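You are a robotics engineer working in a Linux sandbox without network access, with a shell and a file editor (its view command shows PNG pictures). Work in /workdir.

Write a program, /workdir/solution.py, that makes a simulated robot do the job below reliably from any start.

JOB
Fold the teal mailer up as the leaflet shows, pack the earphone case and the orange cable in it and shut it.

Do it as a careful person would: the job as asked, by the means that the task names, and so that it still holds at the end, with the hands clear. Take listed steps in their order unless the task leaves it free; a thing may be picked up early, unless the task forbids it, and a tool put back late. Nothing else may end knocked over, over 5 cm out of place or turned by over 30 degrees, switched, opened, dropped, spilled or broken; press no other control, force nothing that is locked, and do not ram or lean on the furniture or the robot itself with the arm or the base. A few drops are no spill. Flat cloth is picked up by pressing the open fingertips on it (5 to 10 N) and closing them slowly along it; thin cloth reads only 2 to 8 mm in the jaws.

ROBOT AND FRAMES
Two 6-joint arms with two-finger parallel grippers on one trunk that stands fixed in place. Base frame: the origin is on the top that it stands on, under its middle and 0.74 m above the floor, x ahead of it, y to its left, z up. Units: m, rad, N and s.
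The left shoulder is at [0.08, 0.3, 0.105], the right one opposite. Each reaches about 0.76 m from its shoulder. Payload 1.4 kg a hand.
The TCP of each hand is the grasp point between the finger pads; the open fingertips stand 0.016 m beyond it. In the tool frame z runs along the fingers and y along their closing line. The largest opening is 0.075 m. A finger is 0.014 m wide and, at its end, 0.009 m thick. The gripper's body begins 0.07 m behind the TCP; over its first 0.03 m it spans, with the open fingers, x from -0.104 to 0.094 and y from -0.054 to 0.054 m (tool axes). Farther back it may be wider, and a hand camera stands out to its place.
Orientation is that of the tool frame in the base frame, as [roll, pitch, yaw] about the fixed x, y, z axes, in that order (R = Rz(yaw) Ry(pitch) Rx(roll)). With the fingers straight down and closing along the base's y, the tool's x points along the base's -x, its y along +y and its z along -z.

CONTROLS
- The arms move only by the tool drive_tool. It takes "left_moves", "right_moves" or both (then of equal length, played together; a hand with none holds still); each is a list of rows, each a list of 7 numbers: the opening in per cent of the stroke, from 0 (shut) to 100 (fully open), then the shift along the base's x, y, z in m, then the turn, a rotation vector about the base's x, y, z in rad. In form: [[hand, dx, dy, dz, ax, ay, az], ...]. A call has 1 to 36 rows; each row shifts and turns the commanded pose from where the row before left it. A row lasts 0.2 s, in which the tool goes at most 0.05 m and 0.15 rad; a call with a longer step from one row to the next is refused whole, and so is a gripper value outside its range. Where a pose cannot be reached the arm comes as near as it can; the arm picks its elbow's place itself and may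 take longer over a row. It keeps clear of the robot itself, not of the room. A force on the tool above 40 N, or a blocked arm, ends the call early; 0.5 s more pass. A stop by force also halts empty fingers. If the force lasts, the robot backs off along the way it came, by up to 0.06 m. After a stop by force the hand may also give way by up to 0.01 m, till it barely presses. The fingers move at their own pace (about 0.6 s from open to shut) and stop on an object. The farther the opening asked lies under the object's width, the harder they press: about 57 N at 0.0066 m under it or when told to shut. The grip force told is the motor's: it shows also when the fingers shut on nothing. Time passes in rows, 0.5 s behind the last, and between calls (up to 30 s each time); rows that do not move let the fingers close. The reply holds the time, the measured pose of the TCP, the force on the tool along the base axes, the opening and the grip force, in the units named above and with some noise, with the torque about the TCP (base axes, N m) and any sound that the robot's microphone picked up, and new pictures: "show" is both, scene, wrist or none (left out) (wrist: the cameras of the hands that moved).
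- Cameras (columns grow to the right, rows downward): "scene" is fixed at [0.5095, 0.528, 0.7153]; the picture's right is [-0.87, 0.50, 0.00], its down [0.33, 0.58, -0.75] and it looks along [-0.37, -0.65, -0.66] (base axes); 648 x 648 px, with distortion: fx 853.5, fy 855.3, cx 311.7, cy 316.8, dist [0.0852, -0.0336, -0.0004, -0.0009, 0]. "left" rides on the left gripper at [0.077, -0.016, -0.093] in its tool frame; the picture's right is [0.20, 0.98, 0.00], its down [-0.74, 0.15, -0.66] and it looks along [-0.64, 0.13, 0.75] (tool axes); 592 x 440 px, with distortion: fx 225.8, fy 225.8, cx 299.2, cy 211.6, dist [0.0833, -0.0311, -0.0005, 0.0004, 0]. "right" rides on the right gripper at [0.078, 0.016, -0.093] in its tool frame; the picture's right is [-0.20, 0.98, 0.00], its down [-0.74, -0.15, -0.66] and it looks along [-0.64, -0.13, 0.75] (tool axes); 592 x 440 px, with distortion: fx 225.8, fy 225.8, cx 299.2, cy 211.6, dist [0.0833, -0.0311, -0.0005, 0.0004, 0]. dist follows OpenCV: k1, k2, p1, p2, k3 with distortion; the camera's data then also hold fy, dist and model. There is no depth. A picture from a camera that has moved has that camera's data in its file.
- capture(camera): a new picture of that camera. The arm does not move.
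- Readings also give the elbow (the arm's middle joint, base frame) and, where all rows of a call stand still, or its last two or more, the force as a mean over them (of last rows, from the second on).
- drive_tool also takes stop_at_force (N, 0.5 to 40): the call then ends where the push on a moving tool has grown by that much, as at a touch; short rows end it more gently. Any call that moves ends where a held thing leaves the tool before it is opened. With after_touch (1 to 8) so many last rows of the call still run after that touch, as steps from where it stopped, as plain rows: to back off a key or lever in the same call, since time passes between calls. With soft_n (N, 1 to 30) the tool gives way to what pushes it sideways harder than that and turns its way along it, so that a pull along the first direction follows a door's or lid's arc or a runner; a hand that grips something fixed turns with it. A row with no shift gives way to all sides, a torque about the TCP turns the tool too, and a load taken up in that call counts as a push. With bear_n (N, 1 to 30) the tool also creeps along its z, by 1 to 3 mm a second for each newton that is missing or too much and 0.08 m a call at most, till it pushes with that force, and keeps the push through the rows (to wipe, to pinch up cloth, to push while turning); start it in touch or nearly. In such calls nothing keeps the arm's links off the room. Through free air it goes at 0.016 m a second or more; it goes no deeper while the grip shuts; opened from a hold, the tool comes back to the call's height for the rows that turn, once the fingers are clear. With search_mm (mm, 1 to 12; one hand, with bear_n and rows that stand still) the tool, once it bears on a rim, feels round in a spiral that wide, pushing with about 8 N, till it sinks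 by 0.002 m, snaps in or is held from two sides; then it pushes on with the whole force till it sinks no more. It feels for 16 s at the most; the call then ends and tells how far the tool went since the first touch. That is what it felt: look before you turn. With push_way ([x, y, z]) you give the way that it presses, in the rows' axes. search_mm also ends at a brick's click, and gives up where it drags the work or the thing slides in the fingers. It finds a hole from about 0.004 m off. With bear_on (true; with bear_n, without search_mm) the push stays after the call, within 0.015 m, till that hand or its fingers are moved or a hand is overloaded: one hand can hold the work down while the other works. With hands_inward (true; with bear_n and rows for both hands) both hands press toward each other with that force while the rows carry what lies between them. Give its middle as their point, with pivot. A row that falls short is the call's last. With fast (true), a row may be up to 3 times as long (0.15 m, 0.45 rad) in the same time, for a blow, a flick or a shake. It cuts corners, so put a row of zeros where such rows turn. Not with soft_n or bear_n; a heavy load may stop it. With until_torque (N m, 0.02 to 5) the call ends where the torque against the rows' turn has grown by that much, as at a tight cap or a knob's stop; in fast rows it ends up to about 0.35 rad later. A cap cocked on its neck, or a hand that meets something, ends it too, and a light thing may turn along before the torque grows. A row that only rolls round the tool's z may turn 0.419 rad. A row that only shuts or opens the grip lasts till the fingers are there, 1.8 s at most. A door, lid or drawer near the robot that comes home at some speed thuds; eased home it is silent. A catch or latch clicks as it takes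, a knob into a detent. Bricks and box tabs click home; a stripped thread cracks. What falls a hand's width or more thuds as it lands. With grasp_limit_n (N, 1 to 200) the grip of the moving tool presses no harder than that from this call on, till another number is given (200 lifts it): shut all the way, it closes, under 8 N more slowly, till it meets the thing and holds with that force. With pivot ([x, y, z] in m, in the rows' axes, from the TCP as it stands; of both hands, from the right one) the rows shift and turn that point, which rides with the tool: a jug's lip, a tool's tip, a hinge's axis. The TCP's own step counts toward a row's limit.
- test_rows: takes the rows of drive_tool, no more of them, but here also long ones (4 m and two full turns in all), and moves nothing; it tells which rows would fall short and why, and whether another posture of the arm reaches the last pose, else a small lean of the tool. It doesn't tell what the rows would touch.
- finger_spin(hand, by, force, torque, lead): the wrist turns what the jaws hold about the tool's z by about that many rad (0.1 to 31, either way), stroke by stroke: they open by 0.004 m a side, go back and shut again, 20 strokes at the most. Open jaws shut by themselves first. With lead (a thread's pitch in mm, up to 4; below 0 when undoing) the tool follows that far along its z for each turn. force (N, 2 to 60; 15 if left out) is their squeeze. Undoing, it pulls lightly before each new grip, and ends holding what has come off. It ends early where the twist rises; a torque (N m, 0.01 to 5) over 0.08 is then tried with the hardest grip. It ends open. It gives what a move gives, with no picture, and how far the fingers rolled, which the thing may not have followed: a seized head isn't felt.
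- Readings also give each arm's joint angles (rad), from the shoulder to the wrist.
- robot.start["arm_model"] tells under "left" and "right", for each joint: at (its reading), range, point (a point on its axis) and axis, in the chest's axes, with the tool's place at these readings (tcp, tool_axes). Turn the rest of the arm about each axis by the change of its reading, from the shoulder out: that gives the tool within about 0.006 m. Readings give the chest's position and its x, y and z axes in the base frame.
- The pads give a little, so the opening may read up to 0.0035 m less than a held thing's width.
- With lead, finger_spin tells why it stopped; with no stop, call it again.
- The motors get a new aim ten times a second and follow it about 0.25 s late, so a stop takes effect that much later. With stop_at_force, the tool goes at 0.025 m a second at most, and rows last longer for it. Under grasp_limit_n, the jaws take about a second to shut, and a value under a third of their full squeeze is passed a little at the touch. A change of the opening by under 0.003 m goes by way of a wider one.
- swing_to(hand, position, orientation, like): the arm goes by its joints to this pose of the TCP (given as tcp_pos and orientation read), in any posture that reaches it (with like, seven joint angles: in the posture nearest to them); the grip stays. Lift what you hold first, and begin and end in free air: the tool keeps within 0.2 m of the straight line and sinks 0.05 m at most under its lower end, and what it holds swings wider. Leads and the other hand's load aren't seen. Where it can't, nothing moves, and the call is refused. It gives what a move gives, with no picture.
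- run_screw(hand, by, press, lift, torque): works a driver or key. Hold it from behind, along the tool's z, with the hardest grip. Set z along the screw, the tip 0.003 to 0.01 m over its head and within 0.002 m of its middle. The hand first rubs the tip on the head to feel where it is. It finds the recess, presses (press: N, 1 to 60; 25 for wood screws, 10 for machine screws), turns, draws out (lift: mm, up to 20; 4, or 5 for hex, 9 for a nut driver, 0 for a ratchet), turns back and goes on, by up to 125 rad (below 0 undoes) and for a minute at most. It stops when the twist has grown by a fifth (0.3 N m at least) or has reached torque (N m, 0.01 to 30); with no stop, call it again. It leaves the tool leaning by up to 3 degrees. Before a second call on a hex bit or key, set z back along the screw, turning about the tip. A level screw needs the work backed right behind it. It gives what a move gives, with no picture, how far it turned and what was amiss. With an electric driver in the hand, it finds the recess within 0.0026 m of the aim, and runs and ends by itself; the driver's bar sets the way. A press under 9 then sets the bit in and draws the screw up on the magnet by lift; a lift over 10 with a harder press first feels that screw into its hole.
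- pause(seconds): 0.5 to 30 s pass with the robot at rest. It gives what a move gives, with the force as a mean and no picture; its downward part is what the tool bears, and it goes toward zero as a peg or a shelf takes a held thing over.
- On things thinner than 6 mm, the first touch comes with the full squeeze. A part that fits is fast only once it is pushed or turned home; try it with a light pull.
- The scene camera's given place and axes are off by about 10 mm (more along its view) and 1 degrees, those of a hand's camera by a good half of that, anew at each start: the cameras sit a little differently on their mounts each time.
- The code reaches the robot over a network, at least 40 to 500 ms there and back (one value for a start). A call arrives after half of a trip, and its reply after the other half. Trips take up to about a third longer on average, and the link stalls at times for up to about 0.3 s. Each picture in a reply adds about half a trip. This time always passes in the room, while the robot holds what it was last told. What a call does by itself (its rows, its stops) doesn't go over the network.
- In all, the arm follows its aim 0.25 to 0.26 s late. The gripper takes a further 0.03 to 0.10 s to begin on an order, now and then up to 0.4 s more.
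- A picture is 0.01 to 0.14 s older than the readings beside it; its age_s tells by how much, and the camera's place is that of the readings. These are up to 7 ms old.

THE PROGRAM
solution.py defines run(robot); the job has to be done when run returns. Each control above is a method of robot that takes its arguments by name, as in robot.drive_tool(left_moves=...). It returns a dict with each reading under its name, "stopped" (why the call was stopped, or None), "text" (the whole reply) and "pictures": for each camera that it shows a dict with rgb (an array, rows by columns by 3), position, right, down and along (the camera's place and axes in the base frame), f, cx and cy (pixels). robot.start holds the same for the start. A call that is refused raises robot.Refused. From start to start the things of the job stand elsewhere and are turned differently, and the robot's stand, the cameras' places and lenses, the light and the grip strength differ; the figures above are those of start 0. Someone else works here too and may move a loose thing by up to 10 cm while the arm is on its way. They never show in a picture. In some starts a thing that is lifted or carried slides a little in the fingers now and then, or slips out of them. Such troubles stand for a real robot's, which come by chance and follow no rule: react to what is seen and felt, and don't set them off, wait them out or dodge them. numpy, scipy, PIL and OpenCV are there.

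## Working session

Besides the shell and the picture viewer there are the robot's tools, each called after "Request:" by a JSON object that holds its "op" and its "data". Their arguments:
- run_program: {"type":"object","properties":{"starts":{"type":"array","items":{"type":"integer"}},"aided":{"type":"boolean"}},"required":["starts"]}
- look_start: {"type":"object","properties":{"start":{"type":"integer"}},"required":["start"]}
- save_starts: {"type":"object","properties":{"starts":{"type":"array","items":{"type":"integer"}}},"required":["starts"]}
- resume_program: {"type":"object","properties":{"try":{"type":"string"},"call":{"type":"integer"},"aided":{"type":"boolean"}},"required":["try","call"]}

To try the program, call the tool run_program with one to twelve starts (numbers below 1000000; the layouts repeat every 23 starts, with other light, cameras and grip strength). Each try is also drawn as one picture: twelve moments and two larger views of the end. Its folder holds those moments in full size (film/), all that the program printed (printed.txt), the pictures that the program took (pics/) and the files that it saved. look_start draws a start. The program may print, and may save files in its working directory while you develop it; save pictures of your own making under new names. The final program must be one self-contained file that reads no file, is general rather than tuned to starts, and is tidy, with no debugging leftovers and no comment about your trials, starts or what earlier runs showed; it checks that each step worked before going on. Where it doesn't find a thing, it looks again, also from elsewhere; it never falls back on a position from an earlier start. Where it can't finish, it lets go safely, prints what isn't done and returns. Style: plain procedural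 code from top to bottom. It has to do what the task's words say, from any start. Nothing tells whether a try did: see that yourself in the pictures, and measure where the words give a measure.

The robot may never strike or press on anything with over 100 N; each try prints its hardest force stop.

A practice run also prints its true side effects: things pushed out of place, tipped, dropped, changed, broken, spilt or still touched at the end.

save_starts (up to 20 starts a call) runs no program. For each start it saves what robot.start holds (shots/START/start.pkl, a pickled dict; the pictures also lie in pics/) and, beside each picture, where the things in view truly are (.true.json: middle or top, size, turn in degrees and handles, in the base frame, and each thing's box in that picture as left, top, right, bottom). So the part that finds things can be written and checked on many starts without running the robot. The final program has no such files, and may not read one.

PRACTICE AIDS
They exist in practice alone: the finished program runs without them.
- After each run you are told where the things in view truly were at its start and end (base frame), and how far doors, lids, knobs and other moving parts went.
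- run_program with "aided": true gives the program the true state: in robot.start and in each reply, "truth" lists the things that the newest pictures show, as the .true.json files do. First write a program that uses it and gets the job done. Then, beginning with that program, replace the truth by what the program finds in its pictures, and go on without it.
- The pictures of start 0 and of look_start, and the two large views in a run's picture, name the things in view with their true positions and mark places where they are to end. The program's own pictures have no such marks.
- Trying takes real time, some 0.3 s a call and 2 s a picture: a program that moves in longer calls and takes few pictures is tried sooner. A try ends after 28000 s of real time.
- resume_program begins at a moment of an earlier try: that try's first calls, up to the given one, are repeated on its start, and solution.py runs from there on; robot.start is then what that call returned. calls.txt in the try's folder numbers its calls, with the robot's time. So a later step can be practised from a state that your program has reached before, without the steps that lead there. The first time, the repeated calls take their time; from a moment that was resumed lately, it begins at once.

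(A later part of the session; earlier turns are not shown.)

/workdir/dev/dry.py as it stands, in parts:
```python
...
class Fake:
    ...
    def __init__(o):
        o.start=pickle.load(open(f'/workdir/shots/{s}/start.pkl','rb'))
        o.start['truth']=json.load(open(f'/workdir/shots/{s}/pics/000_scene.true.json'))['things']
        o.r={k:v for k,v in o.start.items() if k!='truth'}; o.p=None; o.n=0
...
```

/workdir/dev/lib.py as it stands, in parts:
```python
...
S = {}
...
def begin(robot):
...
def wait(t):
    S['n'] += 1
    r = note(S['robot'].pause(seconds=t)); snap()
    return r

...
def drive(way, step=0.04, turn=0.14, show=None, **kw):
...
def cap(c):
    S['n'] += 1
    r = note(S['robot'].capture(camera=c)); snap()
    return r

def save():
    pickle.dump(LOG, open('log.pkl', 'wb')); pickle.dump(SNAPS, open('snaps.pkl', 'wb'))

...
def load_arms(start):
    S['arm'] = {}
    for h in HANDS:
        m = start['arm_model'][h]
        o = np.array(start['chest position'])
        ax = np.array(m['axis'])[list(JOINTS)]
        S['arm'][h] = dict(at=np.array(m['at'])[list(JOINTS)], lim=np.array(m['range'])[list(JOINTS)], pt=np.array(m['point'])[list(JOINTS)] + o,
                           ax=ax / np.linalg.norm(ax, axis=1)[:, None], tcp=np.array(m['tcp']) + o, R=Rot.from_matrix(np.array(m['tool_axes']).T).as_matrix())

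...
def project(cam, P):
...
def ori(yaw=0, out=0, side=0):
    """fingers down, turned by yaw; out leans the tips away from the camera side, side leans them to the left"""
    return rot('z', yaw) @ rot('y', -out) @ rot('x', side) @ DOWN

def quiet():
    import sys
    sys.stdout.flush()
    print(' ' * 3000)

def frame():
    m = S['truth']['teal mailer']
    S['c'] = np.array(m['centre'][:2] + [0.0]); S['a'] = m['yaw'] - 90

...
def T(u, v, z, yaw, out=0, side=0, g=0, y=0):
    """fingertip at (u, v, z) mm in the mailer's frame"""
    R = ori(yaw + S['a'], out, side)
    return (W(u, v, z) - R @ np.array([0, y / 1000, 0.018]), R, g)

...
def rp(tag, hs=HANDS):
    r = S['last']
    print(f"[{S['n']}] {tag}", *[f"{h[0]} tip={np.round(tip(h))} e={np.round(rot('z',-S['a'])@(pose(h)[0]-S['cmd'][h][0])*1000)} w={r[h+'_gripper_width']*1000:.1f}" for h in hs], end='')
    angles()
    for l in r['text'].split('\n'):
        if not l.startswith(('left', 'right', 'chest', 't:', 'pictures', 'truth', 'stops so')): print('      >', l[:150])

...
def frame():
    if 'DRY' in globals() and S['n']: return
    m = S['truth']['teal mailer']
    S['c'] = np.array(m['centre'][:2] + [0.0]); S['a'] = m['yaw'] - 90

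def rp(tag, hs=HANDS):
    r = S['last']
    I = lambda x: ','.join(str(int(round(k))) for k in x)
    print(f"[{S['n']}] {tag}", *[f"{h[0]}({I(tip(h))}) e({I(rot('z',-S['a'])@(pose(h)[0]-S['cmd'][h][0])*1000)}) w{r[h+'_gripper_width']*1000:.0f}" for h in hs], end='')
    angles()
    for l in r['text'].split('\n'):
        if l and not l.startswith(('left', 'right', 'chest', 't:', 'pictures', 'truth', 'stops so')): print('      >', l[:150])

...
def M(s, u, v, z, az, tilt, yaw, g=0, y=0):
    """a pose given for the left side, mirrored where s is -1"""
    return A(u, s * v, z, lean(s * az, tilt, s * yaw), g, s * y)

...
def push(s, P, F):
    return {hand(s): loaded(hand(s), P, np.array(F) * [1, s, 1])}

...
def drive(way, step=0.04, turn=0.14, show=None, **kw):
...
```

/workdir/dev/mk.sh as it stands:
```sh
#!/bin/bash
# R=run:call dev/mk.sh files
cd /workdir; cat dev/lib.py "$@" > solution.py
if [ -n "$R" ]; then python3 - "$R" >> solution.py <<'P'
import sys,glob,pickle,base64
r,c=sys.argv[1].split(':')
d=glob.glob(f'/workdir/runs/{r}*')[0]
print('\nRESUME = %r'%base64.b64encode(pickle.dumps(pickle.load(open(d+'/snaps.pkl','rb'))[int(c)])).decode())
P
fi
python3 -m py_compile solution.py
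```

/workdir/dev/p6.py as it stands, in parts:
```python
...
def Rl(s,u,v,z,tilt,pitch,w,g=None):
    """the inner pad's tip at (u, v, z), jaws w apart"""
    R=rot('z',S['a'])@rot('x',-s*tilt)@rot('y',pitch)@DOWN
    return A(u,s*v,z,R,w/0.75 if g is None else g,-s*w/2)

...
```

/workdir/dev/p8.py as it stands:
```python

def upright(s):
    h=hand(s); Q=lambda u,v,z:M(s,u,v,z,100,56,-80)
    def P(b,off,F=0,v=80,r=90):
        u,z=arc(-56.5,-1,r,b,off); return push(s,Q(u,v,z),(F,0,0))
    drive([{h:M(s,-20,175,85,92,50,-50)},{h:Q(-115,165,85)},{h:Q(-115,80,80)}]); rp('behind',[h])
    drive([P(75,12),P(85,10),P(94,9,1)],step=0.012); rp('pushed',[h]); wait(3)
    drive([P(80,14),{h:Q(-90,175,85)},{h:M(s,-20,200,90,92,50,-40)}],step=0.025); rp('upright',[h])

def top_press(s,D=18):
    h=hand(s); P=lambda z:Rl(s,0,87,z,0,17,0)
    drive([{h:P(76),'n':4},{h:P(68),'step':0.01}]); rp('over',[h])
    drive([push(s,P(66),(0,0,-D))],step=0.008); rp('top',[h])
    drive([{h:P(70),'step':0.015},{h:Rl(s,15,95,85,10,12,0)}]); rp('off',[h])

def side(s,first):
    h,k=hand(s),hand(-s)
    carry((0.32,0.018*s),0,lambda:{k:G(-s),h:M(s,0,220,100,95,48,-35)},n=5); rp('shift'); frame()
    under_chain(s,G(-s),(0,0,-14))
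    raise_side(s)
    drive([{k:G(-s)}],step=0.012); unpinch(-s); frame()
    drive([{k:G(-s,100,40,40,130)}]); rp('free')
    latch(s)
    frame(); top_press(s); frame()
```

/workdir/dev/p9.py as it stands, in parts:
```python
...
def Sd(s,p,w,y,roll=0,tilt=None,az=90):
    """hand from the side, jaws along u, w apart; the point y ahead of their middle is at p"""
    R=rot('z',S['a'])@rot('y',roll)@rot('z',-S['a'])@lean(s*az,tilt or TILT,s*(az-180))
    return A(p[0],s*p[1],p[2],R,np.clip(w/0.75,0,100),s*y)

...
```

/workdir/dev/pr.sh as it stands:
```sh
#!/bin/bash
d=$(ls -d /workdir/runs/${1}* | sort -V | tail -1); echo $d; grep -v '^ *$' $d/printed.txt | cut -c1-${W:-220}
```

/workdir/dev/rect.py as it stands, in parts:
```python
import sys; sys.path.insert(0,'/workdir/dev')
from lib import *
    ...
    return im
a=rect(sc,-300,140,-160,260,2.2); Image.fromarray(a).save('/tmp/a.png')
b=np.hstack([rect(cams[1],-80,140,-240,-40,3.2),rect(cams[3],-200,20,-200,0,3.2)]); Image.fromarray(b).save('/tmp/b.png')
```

```bash
cd /workdir; cat dev/rect.py; cat shots/0/pics/000_scene.json; python3 - <<'E'
import sys,pickle; sys.path.insert(0,'/workdir/dev')
from lib import *
from PIL import Image
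ims=[]
for s in range(23):
    st=pickle.load(open(f'shots/{s}/start.pkl','rb')); c=st['pictures']['scene']
    print(s,np.round(c['position'],2),np.round(c['along'],2),round(c['f']),c['rgb'].shape, np.round(st['chest position'],3))
    im=cv2.resize(c['rgb'],(324,324),interpolation=cv2.INTER_AREA).copy()
    P=project({k:(np.array(v) if isinstance(v,list) else v) for k,v in c.items()},np.array([[0.385,y,0] for y in np.linspace(-0.5,0.4,10)]))/2
    for p in P: cv2.circle(im,tuple(int(x) for x in p),2,(255,255,0),-1)
    cv2.putText(im,str(s),(5,20),0,0.6,(255,0,0),2); ims.append(im)
ims.append(ims[0]*0)
Image.fromarray(np.vstack([np.hstack(ims[i:i+6]) for i in range(0,24,6)])).save('/tmp/a.png')
E
```

```text
import sys; sys.path.insert(0,'/workdir/dev')
from lib import *
from PIL import Image
L=pickle.load(open('/workdir/runs/020_start16/log.pkl','rb'))
cams=[c for r in L for k,c in r.get('pictures',{}).items() if k=='right'][1:]
sc=[c for r in L for k,c in r.get('pictures',{}).items() if k=='scene'][-1]
S['c']=np.array([0.19,-0.076,0]); S['a']=-11
def rect(cam,u0,u1,v0,v1,s):
    U,V=np.meshgrid(np.arange(u0,u1,1/s),np.arange(v0,v1,1/s),indexing='ij')
    P=S['c']+np.stack([U,V,0*U+3],-1)@rot('z',S['a']).T/1000
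    uv=project(cam,P).astype(np.float32); im=cv2.remap(cam['rgb'],uv[...,0],uv[...,1],cv2.INTER_CUBIC)
    for u in range(u0,u1,20):
        for v in range(v0,v1,20): cv2.circle(im,(int((v-v0)*s),int((u-u0)*s)),1,(255,0,0),-1)
        cv2.putText(im,str(u),(0,int((u-u0)*s)+4),0,.35,(255,255,0))
    for v in range(v0,v1,20): cv2.putText(im,str(v),(int((v-v0)*s)-10,10),0,.35,(255,255,0))
    return im
a=rect(sc,-300,140,-160,260,2.2); Image.fromarray(a).save('/tmp/a.png')
b=np.hstack([rect(cams[1],-80,140,-240,-40,3.2),rect(cams[3],-200,20,-200,0,3.2)]); Image.fromarray(b).save('/tmp/b.png')
{"position": [0.5095, 0.528, 0.7153], "right": [-0.868, 0.4966, 0.0], "down": [0.3298, 0.5765, -0.7476], "along": [-0.3713, -0.6489, -0.6641], "f": 853.5, "cx": 311.7, "cy": 316.8, "fy": 855.3, "dist": [0.0852, -0.0336, -0.0004, -0.0009, 0], "model": "radial", "age_s": 0.018}0 [0.51 0.53 0.72] [-0.37 -0.65 -0.66] 854 (648, 648, 3) [-0.     0.     0.105]
1 [ 0.7  -0.39  0.73] [-0.53  0.54 -0.65] 630 (648, 648, 3) [-0.    -0.     0.105]
2 [0.58 0.32 0.86] [-0.37 -0.48 -0.79] 656 (648, 648, 3) [ 0.    -0.     0.105]
3 [0.47 0.33 0.91] [-0.26 -0.47 -0.84] 657 (648, 648, 3) [-0.    -0.     0.105]
4 [0.62 0.46 0.74] [-0.48 -0.64 -0.6 ] 552 (648, 648, 3) [0.    0.    0.105]
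5 [1.02 0.91 1.19] [-0.5  -0.6  -0.62] 883 (648, 648, 3) [-0.     0.     0.105]
6 [0.57 0.34 0.84] [-0.43 -0.44 -0.79] 758 (648, 648, 3) [-0.     0.     0.105]
7 [0.57 0.29 0.91] [-0.37 -0.4  -0.84] 617 (648, 648, 3) [ 0.    -0.     0.105]
8 [0.67 0.25 0.86] [-0.47 -0.4  -0.79] 638 (648, 648, 3) [0.    0.    0.105]
9 [0.79 1.03 1.19] [-0.36 -0.67 -0.65] 883 (648, 648, 3) [-0.     0.     0.105]
10 [0.67 0.37 0.76] [-0.5  -0.56 -0.67] 613 (648, 648, 3) [-0.     0.     0.105]
11 [0.54 0.3  0.89] [-0.36 -0.45 -0.82] 703 (648, 648, 3) [-0.     0.     0.105]
12 [0.52 0.46 0.78] [-0.3  -0.62 -0.73] 641 (648, 648, 3) [0.    0.    0.105]
13 [0.89 0.87 1.32] [-0.4  -0.59 -0.7 ] 883 (648, 648, 3) [0.    0.    0.105]
14 [0.76 0.95 1.32] [-0.33 -0.63 -0.71] 883 (648, 648, 3) [-0.    -0.     0.105]
15 [0.58 0.63 1.16] [-0.29 -0.46 -0.84] 790 (648, 648, 3) [ 0.    -0.     0.105]
16 [ 0.67 -0.23  1.34] [-0.36  0.11 -0.93] 852 (648, 648, 3) [ 0.    -0.     0.105]
17 [0.46 0.81 1.  ] [-0.25 -0.69 -0.68] 883 (648, 648, 3) [ 0.    -0.     0.105]
18 [0.56 0.42 0.8 ] [-0.37 -0.6  -0.71] 654 (648, 648, 3) [-0.     0.     0.105]
19 [1.02 0.9  1.17] [-0.5  -0.61 -0.62] 883 (648, 648, 3) [-0.    -0.     0.105]
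20 [0.72 0.9  1.37] [-0.32 -0.6  -0.73] 883 (648, 648, 3) [ 0.    -0.     0.105]
21 [0.76 0.46 1.14] [-0.43 -0.46 -0.78] 883 (648, 648, 3) [-0.     0.     0.105]
22 [0.5  0.36 0.91] [-0.32 -0.5  -0.8 ] 695 (648, 648, 3) [-0.    -0.     0.105]
```

View /tmp/a.png

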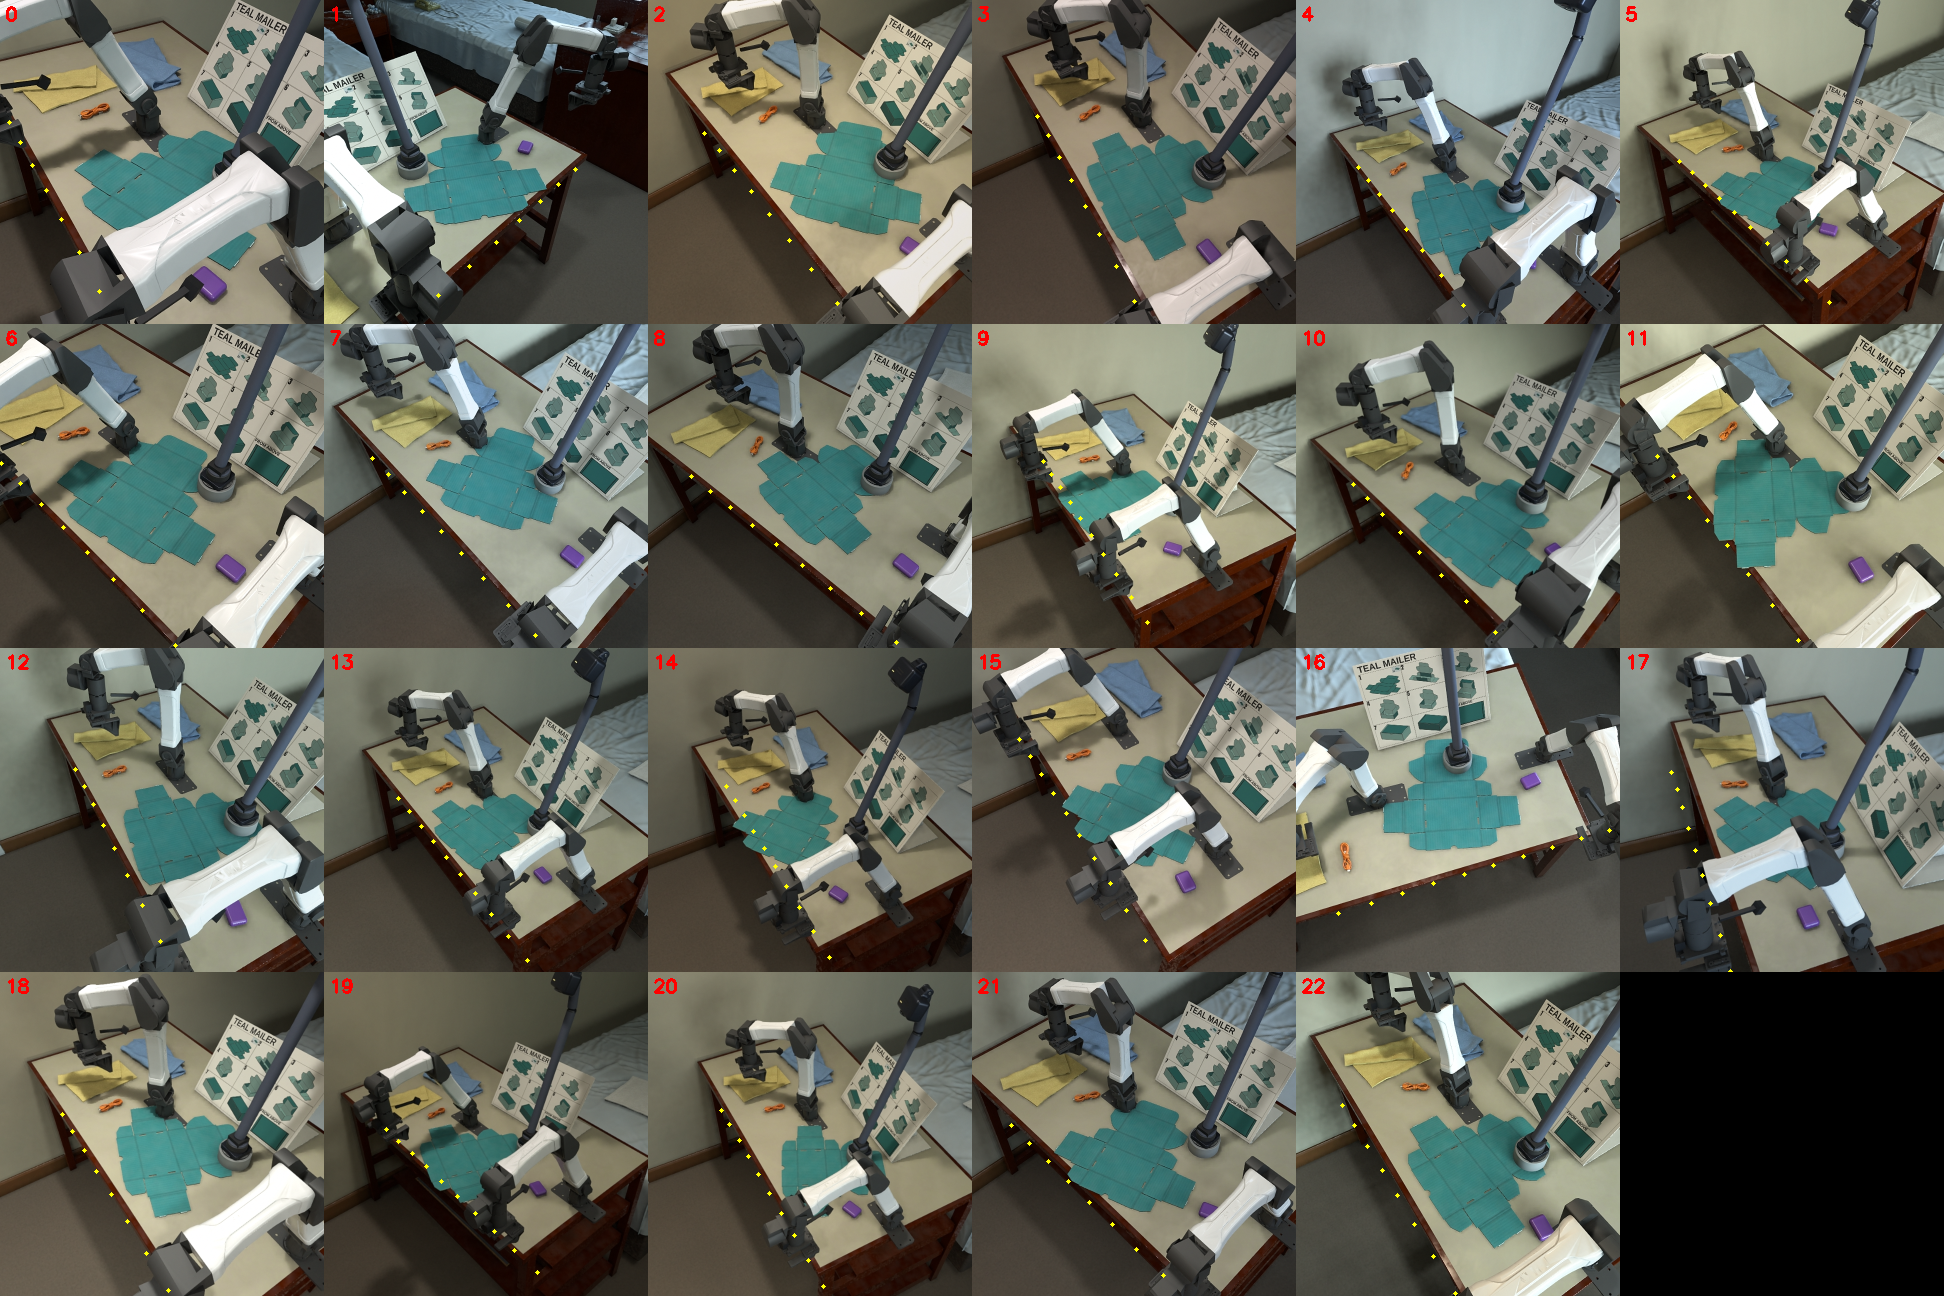

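```bash
cd /workdir; cat > dev/m.py <<'E'

def place():
    drive([{'right':(np.array([0.35,-0.35,0.12]),ori(-10),100),'left':(np.array([0.35,0.3,0.12]),ori(0),100)}],show='both')
    drive([{'right':(np.array([0.27,-0.30,0.10]),ori(30),100),'left':(np.array([0.27,0.28,0.10]),ori(-30),100)}],show='both')
    both=lambda u,v,z:{'left':T(u,v,z,0),'right':T(u,-v,z,0)}
    drive([both(82,168,40)],show='wrist')
    way=[both(82,168,25),dict(both(82,168,-3),step=0.008),dict(both(82,132,-3),step=0.01)]
    drive(way,show='wrist'); rp('squeeze')
    c0,a0=S['c'],S['a']; way=[]
    for f in (.33,.66,1):
        S['c']=c0+(np.array([0.32,0.0,0])-c0)*f; S['a']=a0*(1-f)
        way.append(both(82,132,-3))
    drive(way,step=0.01); rp('pull')
    drive([both(82,170,-3),both(82,170,40)],step=0.02); rp('off'); frame()

def run(robot):
    begin(robot); frame(); place()
    two=lambda f:{'left':f(1),'right':f(-1)}
    for f in (lambda s:M(s,0,200,100,90,45,-50,100),lambda s:M(s,0,170,110,90,10,-80,100),lambda s:M(s,0,150,60,90,37,-90,100),lambda s:M(s,57,130,30,82,37,-90,100),
              lambda s:M(s,0,200,100,90,45,-50,100),lambda s:Sd(s,(-60,165,130),75,0),lambda s:Sd(s,(-60,110,100),75,0),lambda s:M(s,-30,200,70,90,50,-30),lambda s:M(s,-93,150,35,90,55,-10),
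              lambda s:M(s,12,245,50,90,58,0),lambda s:M(s,12,130,60,90,58,0),lambda s:Rl(s,0,110,70,30,22,50),lambda s:Rl(s,0,110,70,0,15,20),lambda s:M(s,-40,110,110,90,0,0,100),lambda s:M(s,-20,150,130,90,20,-60,100),lambda s:M(s,0,200,100,90,45,-50,100)):
        drive([two(f)]); wait(0.5); cap('left'); cap('right'); rp('x')
    H=lambda s,z:M(s,0,122,z,90,54,-40)
    drive([two(lambda s:H(s,25)),{**two(lambda s:H(s,8)),'step':0.008}]); cap('left'); cap('right'); rp('x')
    for F in (10,24):
        drive([{**push(1,H(1,2),(0,0,-F)),**push(-1,H(-1,2),(0,0,-F))}],step=0.008); wait(0.5); cap('left'); cap('right'); rp('x')
    drive([two(lambda s:H(s,8))],step=0.01); wait(0.5); cap('left'); cap('right'); rp('x')
    drive([two(lambda s:H(s,60))])
    save(); quiet()
E
dev/mk.sh dev/p6.py dev/p7.py dev/p8.py dev/p9.py dev/m.py; for s in 16 3 12 20; do python3 dev/dry.py $s; done
```

```text
dry ok
dry ok
dry ok
dry ok
```

Request:
{"op": "run_program", "data": {"starts": [16,3,12,20], "aided": true}}

```text
start 16: the program ran to its end; ended at 79 s after 86 calls; force stops 0; side effects: none; picture: runs/073_start16/film.png
truly, at the start (base frame, m): teal mailer middle [0.182, -0.076, 0.002], turned 77.0 degrees; earphone case middle [0.148, 0.215, 0.01], turned 98.0 degrees; teal mailer inside top [0.179, -0.075, 0.003], turned 77.0 degrees; orange cable middle [0.228, -0.438, 0.009], turned 178.0 degrees; yellow cloth middle [0.181, -0.615, 0.006]; teal mailer right inner wall middle [0.226, 0.113, 0.002], turned to 0.0 degrees (shut 90.0, open 0.0); blue towel middle [-0.093, -0.617, 0.01]; teal mailer right wall top middle [0.218, 0.08, 0.002], turned to 0.0 degrees (shut 90.0, open 0.0); teal mailer left inner wall middle [0.139, -0.265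, 0.002], turned to 0.0 degrees (shut 90.0, open 0.0); teal mailer right front ear middle [0.292, 0.017, 0.002], turned to -0.0 degrees (shut 90.0, open 0.0); teal mailer right outer wall middle [0.21, 0.046, 0.002], turned to -0.0 degrees (shut 90.0, open 0.0); teal mailer left wall top middle [0.147, -0.232, 0.002], turned to 0.0 degrees (shut 90.0, open 0.0); teal mailer left front ear middle [0.241, -0.207, 0.002], turned to -0.0 degrees (shut 90.0, open 0.0); teal mailer left outer wall middle [0.155, -0.198, 0.002], turned to -0.0 degrees (shut 90.0, open 0.0); teal mailer right back ear middle [0.123, 0.056, 0.002], turned to 0.0 degrees (shut 90.0, open 0.0); teal mailer left back ear middle [0.072, -0.169, 0.002], turned to 0.0 degrees (shut 90.0, open 0.0)
truly, at the end (base frame, m): teal mailer middle [0.314, -0.003, 0.002], turned 90.0 degrees; earphone case middle [0.148, 0.215, 0.01], turned 98.0 degrees; teal mailer inside top [0.31, -0.003, 0.003], turned 90.0 degrees; orange cable middle [0.228, -0.438, 0.009], turned 178.0 degrees; teal mailer right outer wall middle [0.314, 0.122, 0.002], turned to -0.0 degrees (shut 90.0, open 0.0); teal mailer right wall top middle [0.313, 0.157, 0.002], turned to 0.6 degrees (shut 90.0, open 0.0); teal mailer left outer wall middle [0.314, -0.128, 0.002], turned to -0.0 degrees (shut 90.0, open 0.0); teal mailer left wall top middle [0.315, -0.163, 0.002], turned to 0.7 degrees (shut 90.0, open 0.0); teal mailer right inner wall middle [0.313, 0.191, 0.002], turned to -0.0 degrees (shut 90.0, open 0.0); teal mailer left inner wall middle [0.315, -0.197, 0.002], turned to 0.0 degrees (shut 90.0, open 0.0); teal mailer right back ear middle [0.227, 0.111, 0.002], turned to 0.0 degrees (shut 90.0, open 0.0); teal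 mailer left back ear middle [0.228, -0.119, 0.002], turned to 0.0 degrees (shut 90.0, open 0.0); teal mailer right front ear middle [0.4, 0.112, 0.002], turned to 0.0 degrees (shut 90.0, open 0.0); teal mailer left front ear middle [0.401, -0.118, 0.002], turned to 0.0 degrees (shut 90.0, open 0.0); teal mailer back wall middle [0.226, -0.004, 0.002], turned to -0.0 degrees (shut 90.0, open 0.0); teal mailer front wall middle [0.402, -0.003, 0.002], turned to -0.1 degrees (shut 90.0, open 0.0)
truly, parts that move: teal mailer right inner wall turns from 90 (shut) to 0 (open) degrees: 0 at the start, 0 to 0 on the way, -0 at the end; teal mailer right wall top turns from 90 (shut) to 0 (open) degrees: 0 at the start, 0 to 0.6 on the way, 0.6 at the end; teal mailer left inner wall turns from 90 (shut) to 0 (open) degrees: 0 at the start, 0 to 0 on the way, 0 at the end; teal mailer right front ear turns from 90 (shut) to 0 (open) degrees: -0 at the start, -0 to -0 on the way, 0 at the end; teal mailer right outer wall turns from 90 (shut) to 0 (open) degrees: -0 at the start, -0.1 to -0 on the way, -0 at the end; teal mailer left wall top turns from 90 (shut) to 0 (open) degrees: 0 at the start, 0 to 0.7 on the way, 0.7 at the end; teal mailer left front ear turns from 90 (shut) to 0 (open) degrees: -0 at the start, -0 to -0 on the way, 0 at the end; teal mailer left outer wall turns from 90 (shut) to 0 (open) degrees: -0 at the start, -0.1 to -0 on the way, -0 at the end

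start 3: the program ran to its end; ended at 77 s after 86 calls; force stops 0; side effects: none; picture: runs/073_start3/film.png
truly, at the start (base frame, m): teal mailer middle [0.227, -0.077, 0.002], turned 86.0 degrees; earphone case middle [0.152, 0.198, 0.01], turned 94.0 degrees; teal mailer inside top [0.223, -0.077, 0.003], turned 86.0 degrees; orange cable middle [0.21, -0.423, 0.009], turned -168.0 degrees; yellow cloth middle [0.181, -0.615, 0.006]; teal mailer right inner wall middle [0.241, 0.116, 0.002], turned to 0.0 degrees (shut 90.0, open 0.0); teal mailer left inner wall middle [0.213, -0.271, 0.002], turned to 0.0 degrees (shut 90.0, open 0.0); teal mailer right wall top middle [0.239, 0.082, 0.002], turned to 0.0 degrees (shut 90.0, open 0.0); teal mailer right front ear middle [0.322, 0.031, 0.002], turned to -0.0 degrees (shut 90.0, open 0.0); blue towel middle [-0.093, -0.617, 0.01]; teal mailer left wall top middle [0.215, -0.237, 0.002], turned to 0.0 degrees (shut 90.0, open 0.0); teal mailer right outer wall middle [0.236, 0.047, 0.002], turned to -0.0 degrees (shut 90.0, open 0.0); teal mailer left outer wall middle [0.218, -0.202, 0.002], turned to -0.0 degrees (shut 90.0, open 0.0); teal mailer left back ear middle [0.132, -0.186, 0.002], turned to 0.0 degrees (shut 90.0, open 0.0); teal mailer left front ear middle [0.305, -0.198, 0.002], turned to -0.0 degrees (shut 90.0, open 0.0); teal mailer right back ear middle [0.149, 0.044, 0.002], turned to 0.0 degrees (shut 90.0, open 0.0)
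truly, at the end (base frame, m): teal mailer middle [0.316, -0.004, 0.002], turned 91.0 degrees; earphone case middle [0.152, 0.198, 0.01], turned 94.0 degrees; teal mailer inside top [0.312, -0.004, 0.003], turned 91.0 degrees; orange cable middle [0.21, -0.423, 0.009], turned -168.0 degrees; teal mailer left outer wall middle [0.318, -0.129, 0.002], turned to 0.0 degrees (shut 90.0, open 0.0); teal mailer right outer wall middle [0.314, 0.121, 0.002], turned to -0.0 degrees (shut 90.0, open 0.0); teal mailer left wall top middle [0.319, -0.164, 0.002], turned to 0.4 degrees (shut 90.0, open 0.0); teal mailer right wall top middle [0.314, 0.156, 0.002], turned to 0.5 degrees (shut 90.0, open 0.0); teal mailer left inner wall middle [0.319, -0.198, 0.002], turned to -0.0 degrees (shut 90.0, open 0.0); teal mailer right inner wall middle [0.313, 0.19, 0.002], turned to 0.0 degrees (shut 90.0, open 0.0); teal mailer left front ear middle [0.405, -0.117, 0.001], turned to 0.0 degrees (shut 90.0, open 0.0); teal mailer right front ear middle [0.401, 0.113, 0.001], turned to 0.0 degrees (shut 90.0, open 0.0); teal mailer right back ear middle [0.228, 0.11, 0.002], turned to 0.0 degrees (shut 90.0, open 0.0); teal mailer left back ear middle [0.231, -0.12, 0.002], turned to 0.0 degrees (shut 90.0, open 0.0); teal mailer front wall middle [0.404, -0.002, 0.001], turned to -0.2 degrees (shut 90.0, open 0.0); teal mailer back wall middle [0.228, -0.005, 0.002], turned to 0.0 degrees (shut 90.0, open 0.0)
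truly, parts that move: teal mailer right inner wall turns from 90 (shut) to 0 (open) degrees: 0 at the start, 0 to 0 on the way, 0 at the end; teal mailer left inner wall turns from 90 (shut) to 0 (open) degrees: 0 at the start, 0 to 0 on the way, -0 at the end; teal mailer right wall top turns from 90 (shut) to 0 (open) degrees: 0 at the start, 0 to 0.5 on the way, 0.5 at the end; teal mailer right front ear turns from 90 (shut) to 0 (open) degrees: -0 at the start, -0 to -0 on the way, 0 at the end; teal mailer left wall top turns from 90 (shut) to 0 (open) degrees: 0 at the start, 0 to 0.4 on the way, 0.4 at the end; teal mailer right outer wall turns from 90 (shut) to 0 (open) degrees: -0 at the start, -0.1 to -0 on the way, -0 at the end; teal mailer left outer wall turns from 90 (shut) to 0 (open) degrees: -0 at the start, -0.1 to -0 on the way, 0 at the end; teal mailer left back ear turns from 90 (shut) to 0 (open) degrees: 0 at the start, 0 to 0 on the way, 0 at the end

start 12: the program ran to its end; ended at 78 s after 86 calls; force stops 0; side effects: none; picture: runs/073_start12/film.png
truly, at the start (base frame, m): teal mailer middle [0.22, -0.061, 0.002], turned 79.0 degrees; earphone case middle [0.196, 0.227, 0.01], turned 74.0 degrees; teal mailer inside top [0.216, -0.061, 0.003], turned 79.0 degrees; orange cable middle [0.254, -0.411, 0.009], turned -178.0 degrees; yellow cloth middle [0.181, -0.615, 0.006]; teal mailer right front ear middle [0.327, 0.035, 0.002], turned to -0.0 degrees (shut 90.0, open 0.0); teal mailer left inner wall middle [0.184, -0.252, 0.002], turned to 0.0 degrees (shut 90.0, open 0.0); teal mailer right outer wall middle [0.243, 0.061, 0.002], turned to -0.0 degrees (shut 90.0, open 0.0); blue towel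 middle [-0.093, -0.617, 0.01]; teal mailer left wall top middle [0.19, -0.218, 0.002], turned to 0.0 degrees (shut 90.0, open 0.0); teal mailer right back ear middle [0.156, 0.068, 0.002], turned to 0.0 degrees (shut 90.0, open 0.0); teal mailer left outer wall middle [0.197, -0.184, 0.002], turned to -0.0 degrees (shut 90.0, open 0.0); teal mailer left front ear middle [0.284, -0.191, 0.002], turned to -0.0 degrees (shut 90.0, open 0.0); teal mailer left back ear middle [0.113, -0.158, 0.002], turned to 0.0 degrees (shut 90.0, open 0.0); teal mailer front wall middle [0.306, -0.078, 0.002], turned to 0.0 degrees (shut 90.0, open 0.0); teal mailer right lid wing middle [0.068, 0.075, 0.002], turned to 0.0 degrees (shut 90.0, open 0.0)
truly, at the end (base frame, m): teal mailer middle [0.314, -0.004, 0.002], turned 91.0 degrees; earphone case middle [0.196, 0.227, 0.01], turned 74.0 degrees; teal mailer inside top [0.31, -0.004, 0.003], turned 91.0 degrees; orange cable middle [0.254, -0.411, 0.009], turned -178.0 degrees; teal mailer right outer wall middle [0.311, 0.121, 0.002], turned to -0.0 degrees (shut 90.0, open 0.0); teal mailer right wall top middle [0.31, 0.156, 0.002], turned to 0.4 degrees (shut 90.0, open 0.0); teal mailer left outer wall middle [0.317, -0.128, 0.002], turned to -0.0 degrees (shut 90.0, open 0.0); teal mailer left wall top middle [0.318, -0.163, 0.002], turned to 0.4 degrees (shut 90.0, open 0.0); teal mailer right inner wall middle [0.31, 0.191, 0.002], turned to 0.0 degrees (shut 90.0, open 0.0); teal mailer left inner wall middle [0.319, -0.198, 0.002], turned to 0.0 degrees (shut 90.0, open 0.0); teal mailer right front ear middle [0.398, 0.113, 0.002], turned to 0.0 degrees (shut 90.0, open 0.0); teal mailer right back ear middle [0.225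, 0.109, 0.002], turned to 0.0 degrees (shut 90.0, open 0.0); teal mailer left back ear middle [0.23, -0.12, 0.002], turned to 0.0 degrees (shut 90.0, open 0.0); teal mailer left front ear middle [0.403, -0.116, 0.002], turned to 0.0 degrees (shut 90.0, open 0.0); teal mailer front wall middle [0.402, -0.001, 0.001], turned to -0.1 degrees (shut 90.0, open 0.0); teal mailer back wall middle [0.226, -0.006, 0.002], turned to 0.0 degrees (shut 90.0, open 0.0)
truly, parts that move: teal mailer right front ear turns from 90 (shut) to 0 (open) degrees: -0 at the start, -0 to 0.2 on the way, 0 at the end; teal mailer left inner wall turns from 90 (shut) to 0 (open) degrees: 0 at the start, 0 to 0 on the way, 0 at the end; teal mailer right outer wall turns from 90 (shut) to 0 (open) degrees: -0 at the start, -0.1 to -0 on the way, -0 at the end; teal mailer left wall top turns from 90 (shut) to 0 (open) degrees: 0 at the start, 0 to 0.4 on the way, 0.4 at the end; teal mailer right back ear turns from 90 (shut) to 0 (open) degrees: 0 at the start, 0 to 0 on the way, 0 at the end; teal mailer left outer wall turns from 90 (shut) to 0 (open) degrees: -0 at the start, -0.1 to -0 on the way, -0 at the end; teal mailer left front ear turns from 90 (shut) to 0 (open) degrees: -0 at the start, -0 to 0.1 on the way, 0 at the end; teal mailer left back ear turns from 90 (shut) to 0 (open) degrees: 0 at the start, 0 to 0 on the way, 0 at the end

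start 20: the program ran to its end; ended at 90 s after 86 calls; force stops 0; side effects: none; picture: runs/073_start20/film.png
truly, at the start (base frame, m): teal mailer middle [0.191, -0.044, 0.002], turned 64.0 degrees; earphone case middle [0.157, 0.198, 0.01], turned 109.0 degrees; teal mailer inside top [0.187, -0.043, 0.003], turned 64.0 degrees; orange cable middle [0.184, -0.409, 0.009], turned 170.0 degrees; yellow cloth middle [0.181, -0.615, 0.006]; teal mailer right inner wall middle [0.275, 0.131, 0.002], turned to 0.0 degrees (shut 90.0, open 0.0); teal mailer right outer wall middle [0.245, 0.068, 0.002], turned to -0.0 degrees (shut 90.0, open 0.0); teal mailer right front ear middle [0.319, 0.022, 0.002], turned to -0.0 degrees (shut 90.0, open 0.0); blue towel middle [-0.093, -0.617, 0.01]; teal mailer left inner wall middle [0.107, -0.219, 0.002], turned to 0.0 degrees (shut 90.0, open 0.0); teal mailer left front ear middle [0.219, -0.186, 0.002], turned to -0.0 degrees (shut 90.0, open 0.0); teal mailer left wall top middle [0.122, -0.188, 0.002], turned to 0.0 degrees (shut 90.0, open 0.0); teal mailer right lid wing middle [0.079, 0.126, 0.002], turned to 0.0 degrees (shut 90.0, open 0.0); teal mailer left outer wall middle [0.137, -0.157, 0.002], turned to -0.0 degrees (shut 90.0, open 0.0); teal mailer front wall middle [0.27, -0.082, 0.002], turned to 0.0 degrees (shut 90.0, open 0.0); teal mailer back wall middle [0.112, -0.006, 0.002], turned to -0.0 degrees (shut 90.0, open 0.0)
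truly, at the end (base frame, m): teal mailer middle [0.308, 0.002, 0.002], turned 88.0 degrees; earphone case middle [0.157, 0.198, 0.01], turned 109.0 degrees; teal mailer inside top [0.304, 0.002, 0.003], turned 88.0 degrees; orange cable middle [0.184, -0.409, 0.009], turned 170.0 degrees; teal mailer left outer wall middle [0.303, -0.123, 0.002], turned to -0.0 degrees (shut 90.0, open 0.0); teal mailer left wall top middle [0.302, -0.158, 0.002], turned to 0.4 degrees (shut 90.0, open 0.0); teal mailer right outer wall middle [0.313, 0.127, 0.002], turned to 0.0 degrees (shut 90.0, open 0.0); teal mailer right wall top middle [0.314, 0.162, 0.002], turned to 0.4 degrees (shut 90.0, open 0.0); teal mailer left inner wall middle [0.301, -0.192, 0.002], turned to 0.0 degrees (shut 90.0, open 0.0); teal mailer right inner wall middle [0.316, 0.196, 0.002], turned to -0.0 degrees (shut 90.0, open 0.0); teal mailer left back ear middle [0.217, -0.11, 0.002], turned to 0.0 degrees (shut 90.0, open 0.0); teal mailer right back ear middle [0.226, 0.12, 0.002], turned to 0.0 degrees (shut 90.0, open 0.0); teal mailer left front ear middle [0.39, -0.116, 0.002], turned to 0.0 degrees (shut 90.0, open 0.0); teal mailer right front ear middle [0.399, 0.113, 0.002], turned to 0.0 degrees (shut 90.0, open 0.0); teal mailer back wall middle [0.22, 0.005, 0.002], turned to -0.0 degrees (shut 90.0, open 0.0); teal mailer front wall middle [0.396, -0.002, 0.002], turned to -0.0 degrees (shut 90.0, open 0.0)
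truly, parts that move: teal mailer right inner wall turns from 90 (shut) to 0 (open) degrees: 0 at the start, 0 to 0 on the way, -0 at the end; teal mailer right outer wall turns from 90 (shut) to 0 (open) degrees: -0 at the start, -0 to -0 on the way, 0 at the end; teal mailer right front ear turns from 90 (shut) to 0 (open) degrees: -0 at the start, -0 to -0 on the way, 0 at the end; teal mailer left inner wall turns from 90 (shut) to 0 (open) degrees: 0 at the start, 0 to 0 on the way, 0 at the end; teal mailer left front ear turns from 90 (shut) to 0 (open) degrees: -0 at the start, -0 to 0.1 on the way, 0 at the end; teal mailer left wall top turns from 90 (shut) to 0 (open) degrees: 0 at the start, 0 to 0.4 on the way, 0.4 at the end; teal mailer right lid wing turns from 90 (shut) to 0 (open) degrees: 0 at the start, 0 to 0 on the way, 0 at the end; teal mailer left outer wall turns from 90 (shut) to 0 (open) degrees: -0 at the start, -0.1 to -0 on the way, -0 at the end
```

```bash
cd /workdir; ls runs | tail -4; for r in 073 074 075 076; do dev/pr.sh $r | head -4; done;  S=0.5 C=6 python3 dev/sheet.py '*_left'
```

```text
073_start12
073_start16
073_start20
073_start3
/workdir/runs/073_start20
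[4] squeeze l(81,143,0) e(-1,11,3) w0 r(81,-164,0) e(-2,-30,3) w0   [184, -52, 2] 63.0 0 
[5] pull l(78,149,-2) e(-3,16,1) w0 r(68,-154,0) e(-13,-21,3) w0   [307, 1, 2] 87.0 0 
[6] off l(83,173,35) e(1,3,-5) w0 r(80,-172,35) e(-2,-2,-5) w0   [308, 1, 2] 88.0 0 



/workdir/runs/073_start12 25 (1776, 1100)ls: cannot access '/workdir/runs/074*': No such file or directory
grep: /printed.txt: No such file or directory
ls: cannot access '/workdir/runs/075*': No such file or directory
grep: /printed.txt: No such file or directory
ls: cannot access '/workdir/runs/076*': No such file or directory
grep: /printed.txt: No such file or directory
```

View /tmp/a.png

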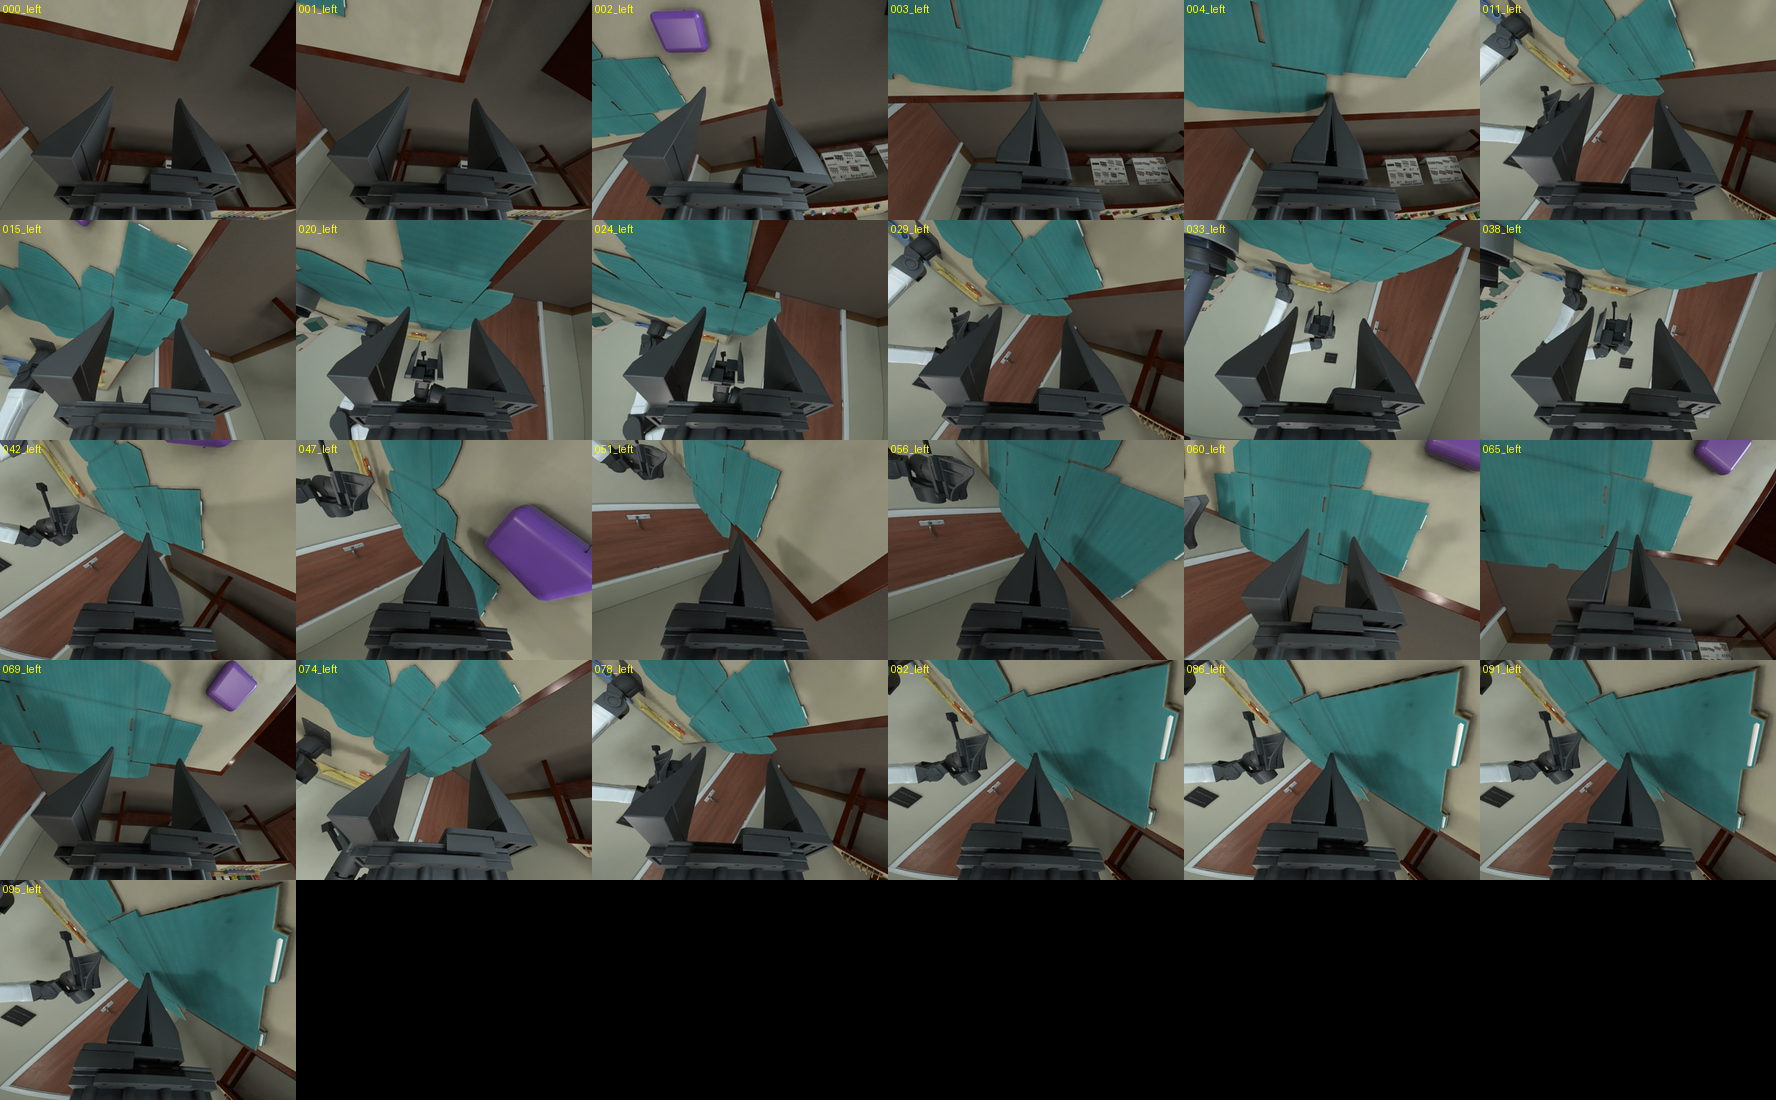

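```bash
cd /workdir; cat > /tmp/c.py <<'E'
import cv2,numpy as np,glob
from PIL import Image
fs=['runs/073_start16/pics/015_left.png','runs/073_start3/pics/016_right.png','runs/073_start20/pics/042_left.png','runs/070_start16/pics/165_right.png','runs/070_start16/pics/155_left.png','runs/073_start20/pics/070_right.png']
out=[]
for f in fs:
    im=np.array(Image.open(f).convert('RGB')); g=cv2.GaussianBlur(im.astype(np.float32),(0,0),0.8)+6
    a=np.log(g[...,1]/g[...,0]); b=np.log(g[...,2]/g[...,1])
    t=a-np.maximum(0,b-0.1)*2
    v=cv2.applyColorMap(np.clip((t+0.2)/1.2*255,0,255).astype(np.uint8),cv2.COLORMAP_TURBO)[...,::-1]
    m=t>0.4; print(f,np.percentile(a[m],[5,50,95]).round(2),np.percentile(b[m],[5,50,95]).round(2),np.percentile(a[~m],[5,50,95,99]).round(2))
    out.append(np.vstack([im,v]))
Image.fromarray(np.vstack([np.hstack(out[:3]),np.hstack(out[3:])])).resize((1332,1320)).save('/tmp/a.png')
E
python3 /tmp/c.py; cat runs/073_start20/pics/070_right.json; python3 -c "
import json
for t in json.load(open('/workdir/shots/16/pics/000_scene.true.json'))['things']: print(t['name'],t.get('size'))"
```

```text
runs/073_start16/pics/015_left.png [0.62 0.73 0.79] [0.02 0.04 0.05] [-0.22  0.08  0.2   0.28]
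runs/073_start3/pics/016_right.png [0.57 0.65 0.72] [-0.05 -0.03 -0.02] [-0.7  -0.05  0.09  0.22]
teal mailer [0.186, 0.113, 0.003]
earphone case [0.062, 0.046, 0.02]
teal mailer inside [0.142, 0.086]
orange cable [0.102, 0.029, 0.019]
yellow cloth None
teal mailer right inner wall None
blue towel None
teal mailer right wall top None
teal mailer left inner wall None
teal mailer right front ear None
teal mailer right outer wall None
teal mailer left wall top None
teal mailer left front ear None
teal mailer left outer wall None
teal mailer right back ear None
teal mailer left back ear NoneTraceback (most recent call last):
  File "/tmp/c.py", line 6, in <module>
    im=np.array(Image.open(f).convert('RGB')); g=cv2.GaussianBlur(im.astype(np.float32),(0,0),0.8)+6
                ~~~~~~~~~~^^^
    fp = builtins.open(filename, "rb")
FileNotFoundError: [Errno 2] No such file or directory: 'runs/073_start20/pics/042_left.png'
cat: runs/073_start20/pics/070_right.json: No such file or directory
```

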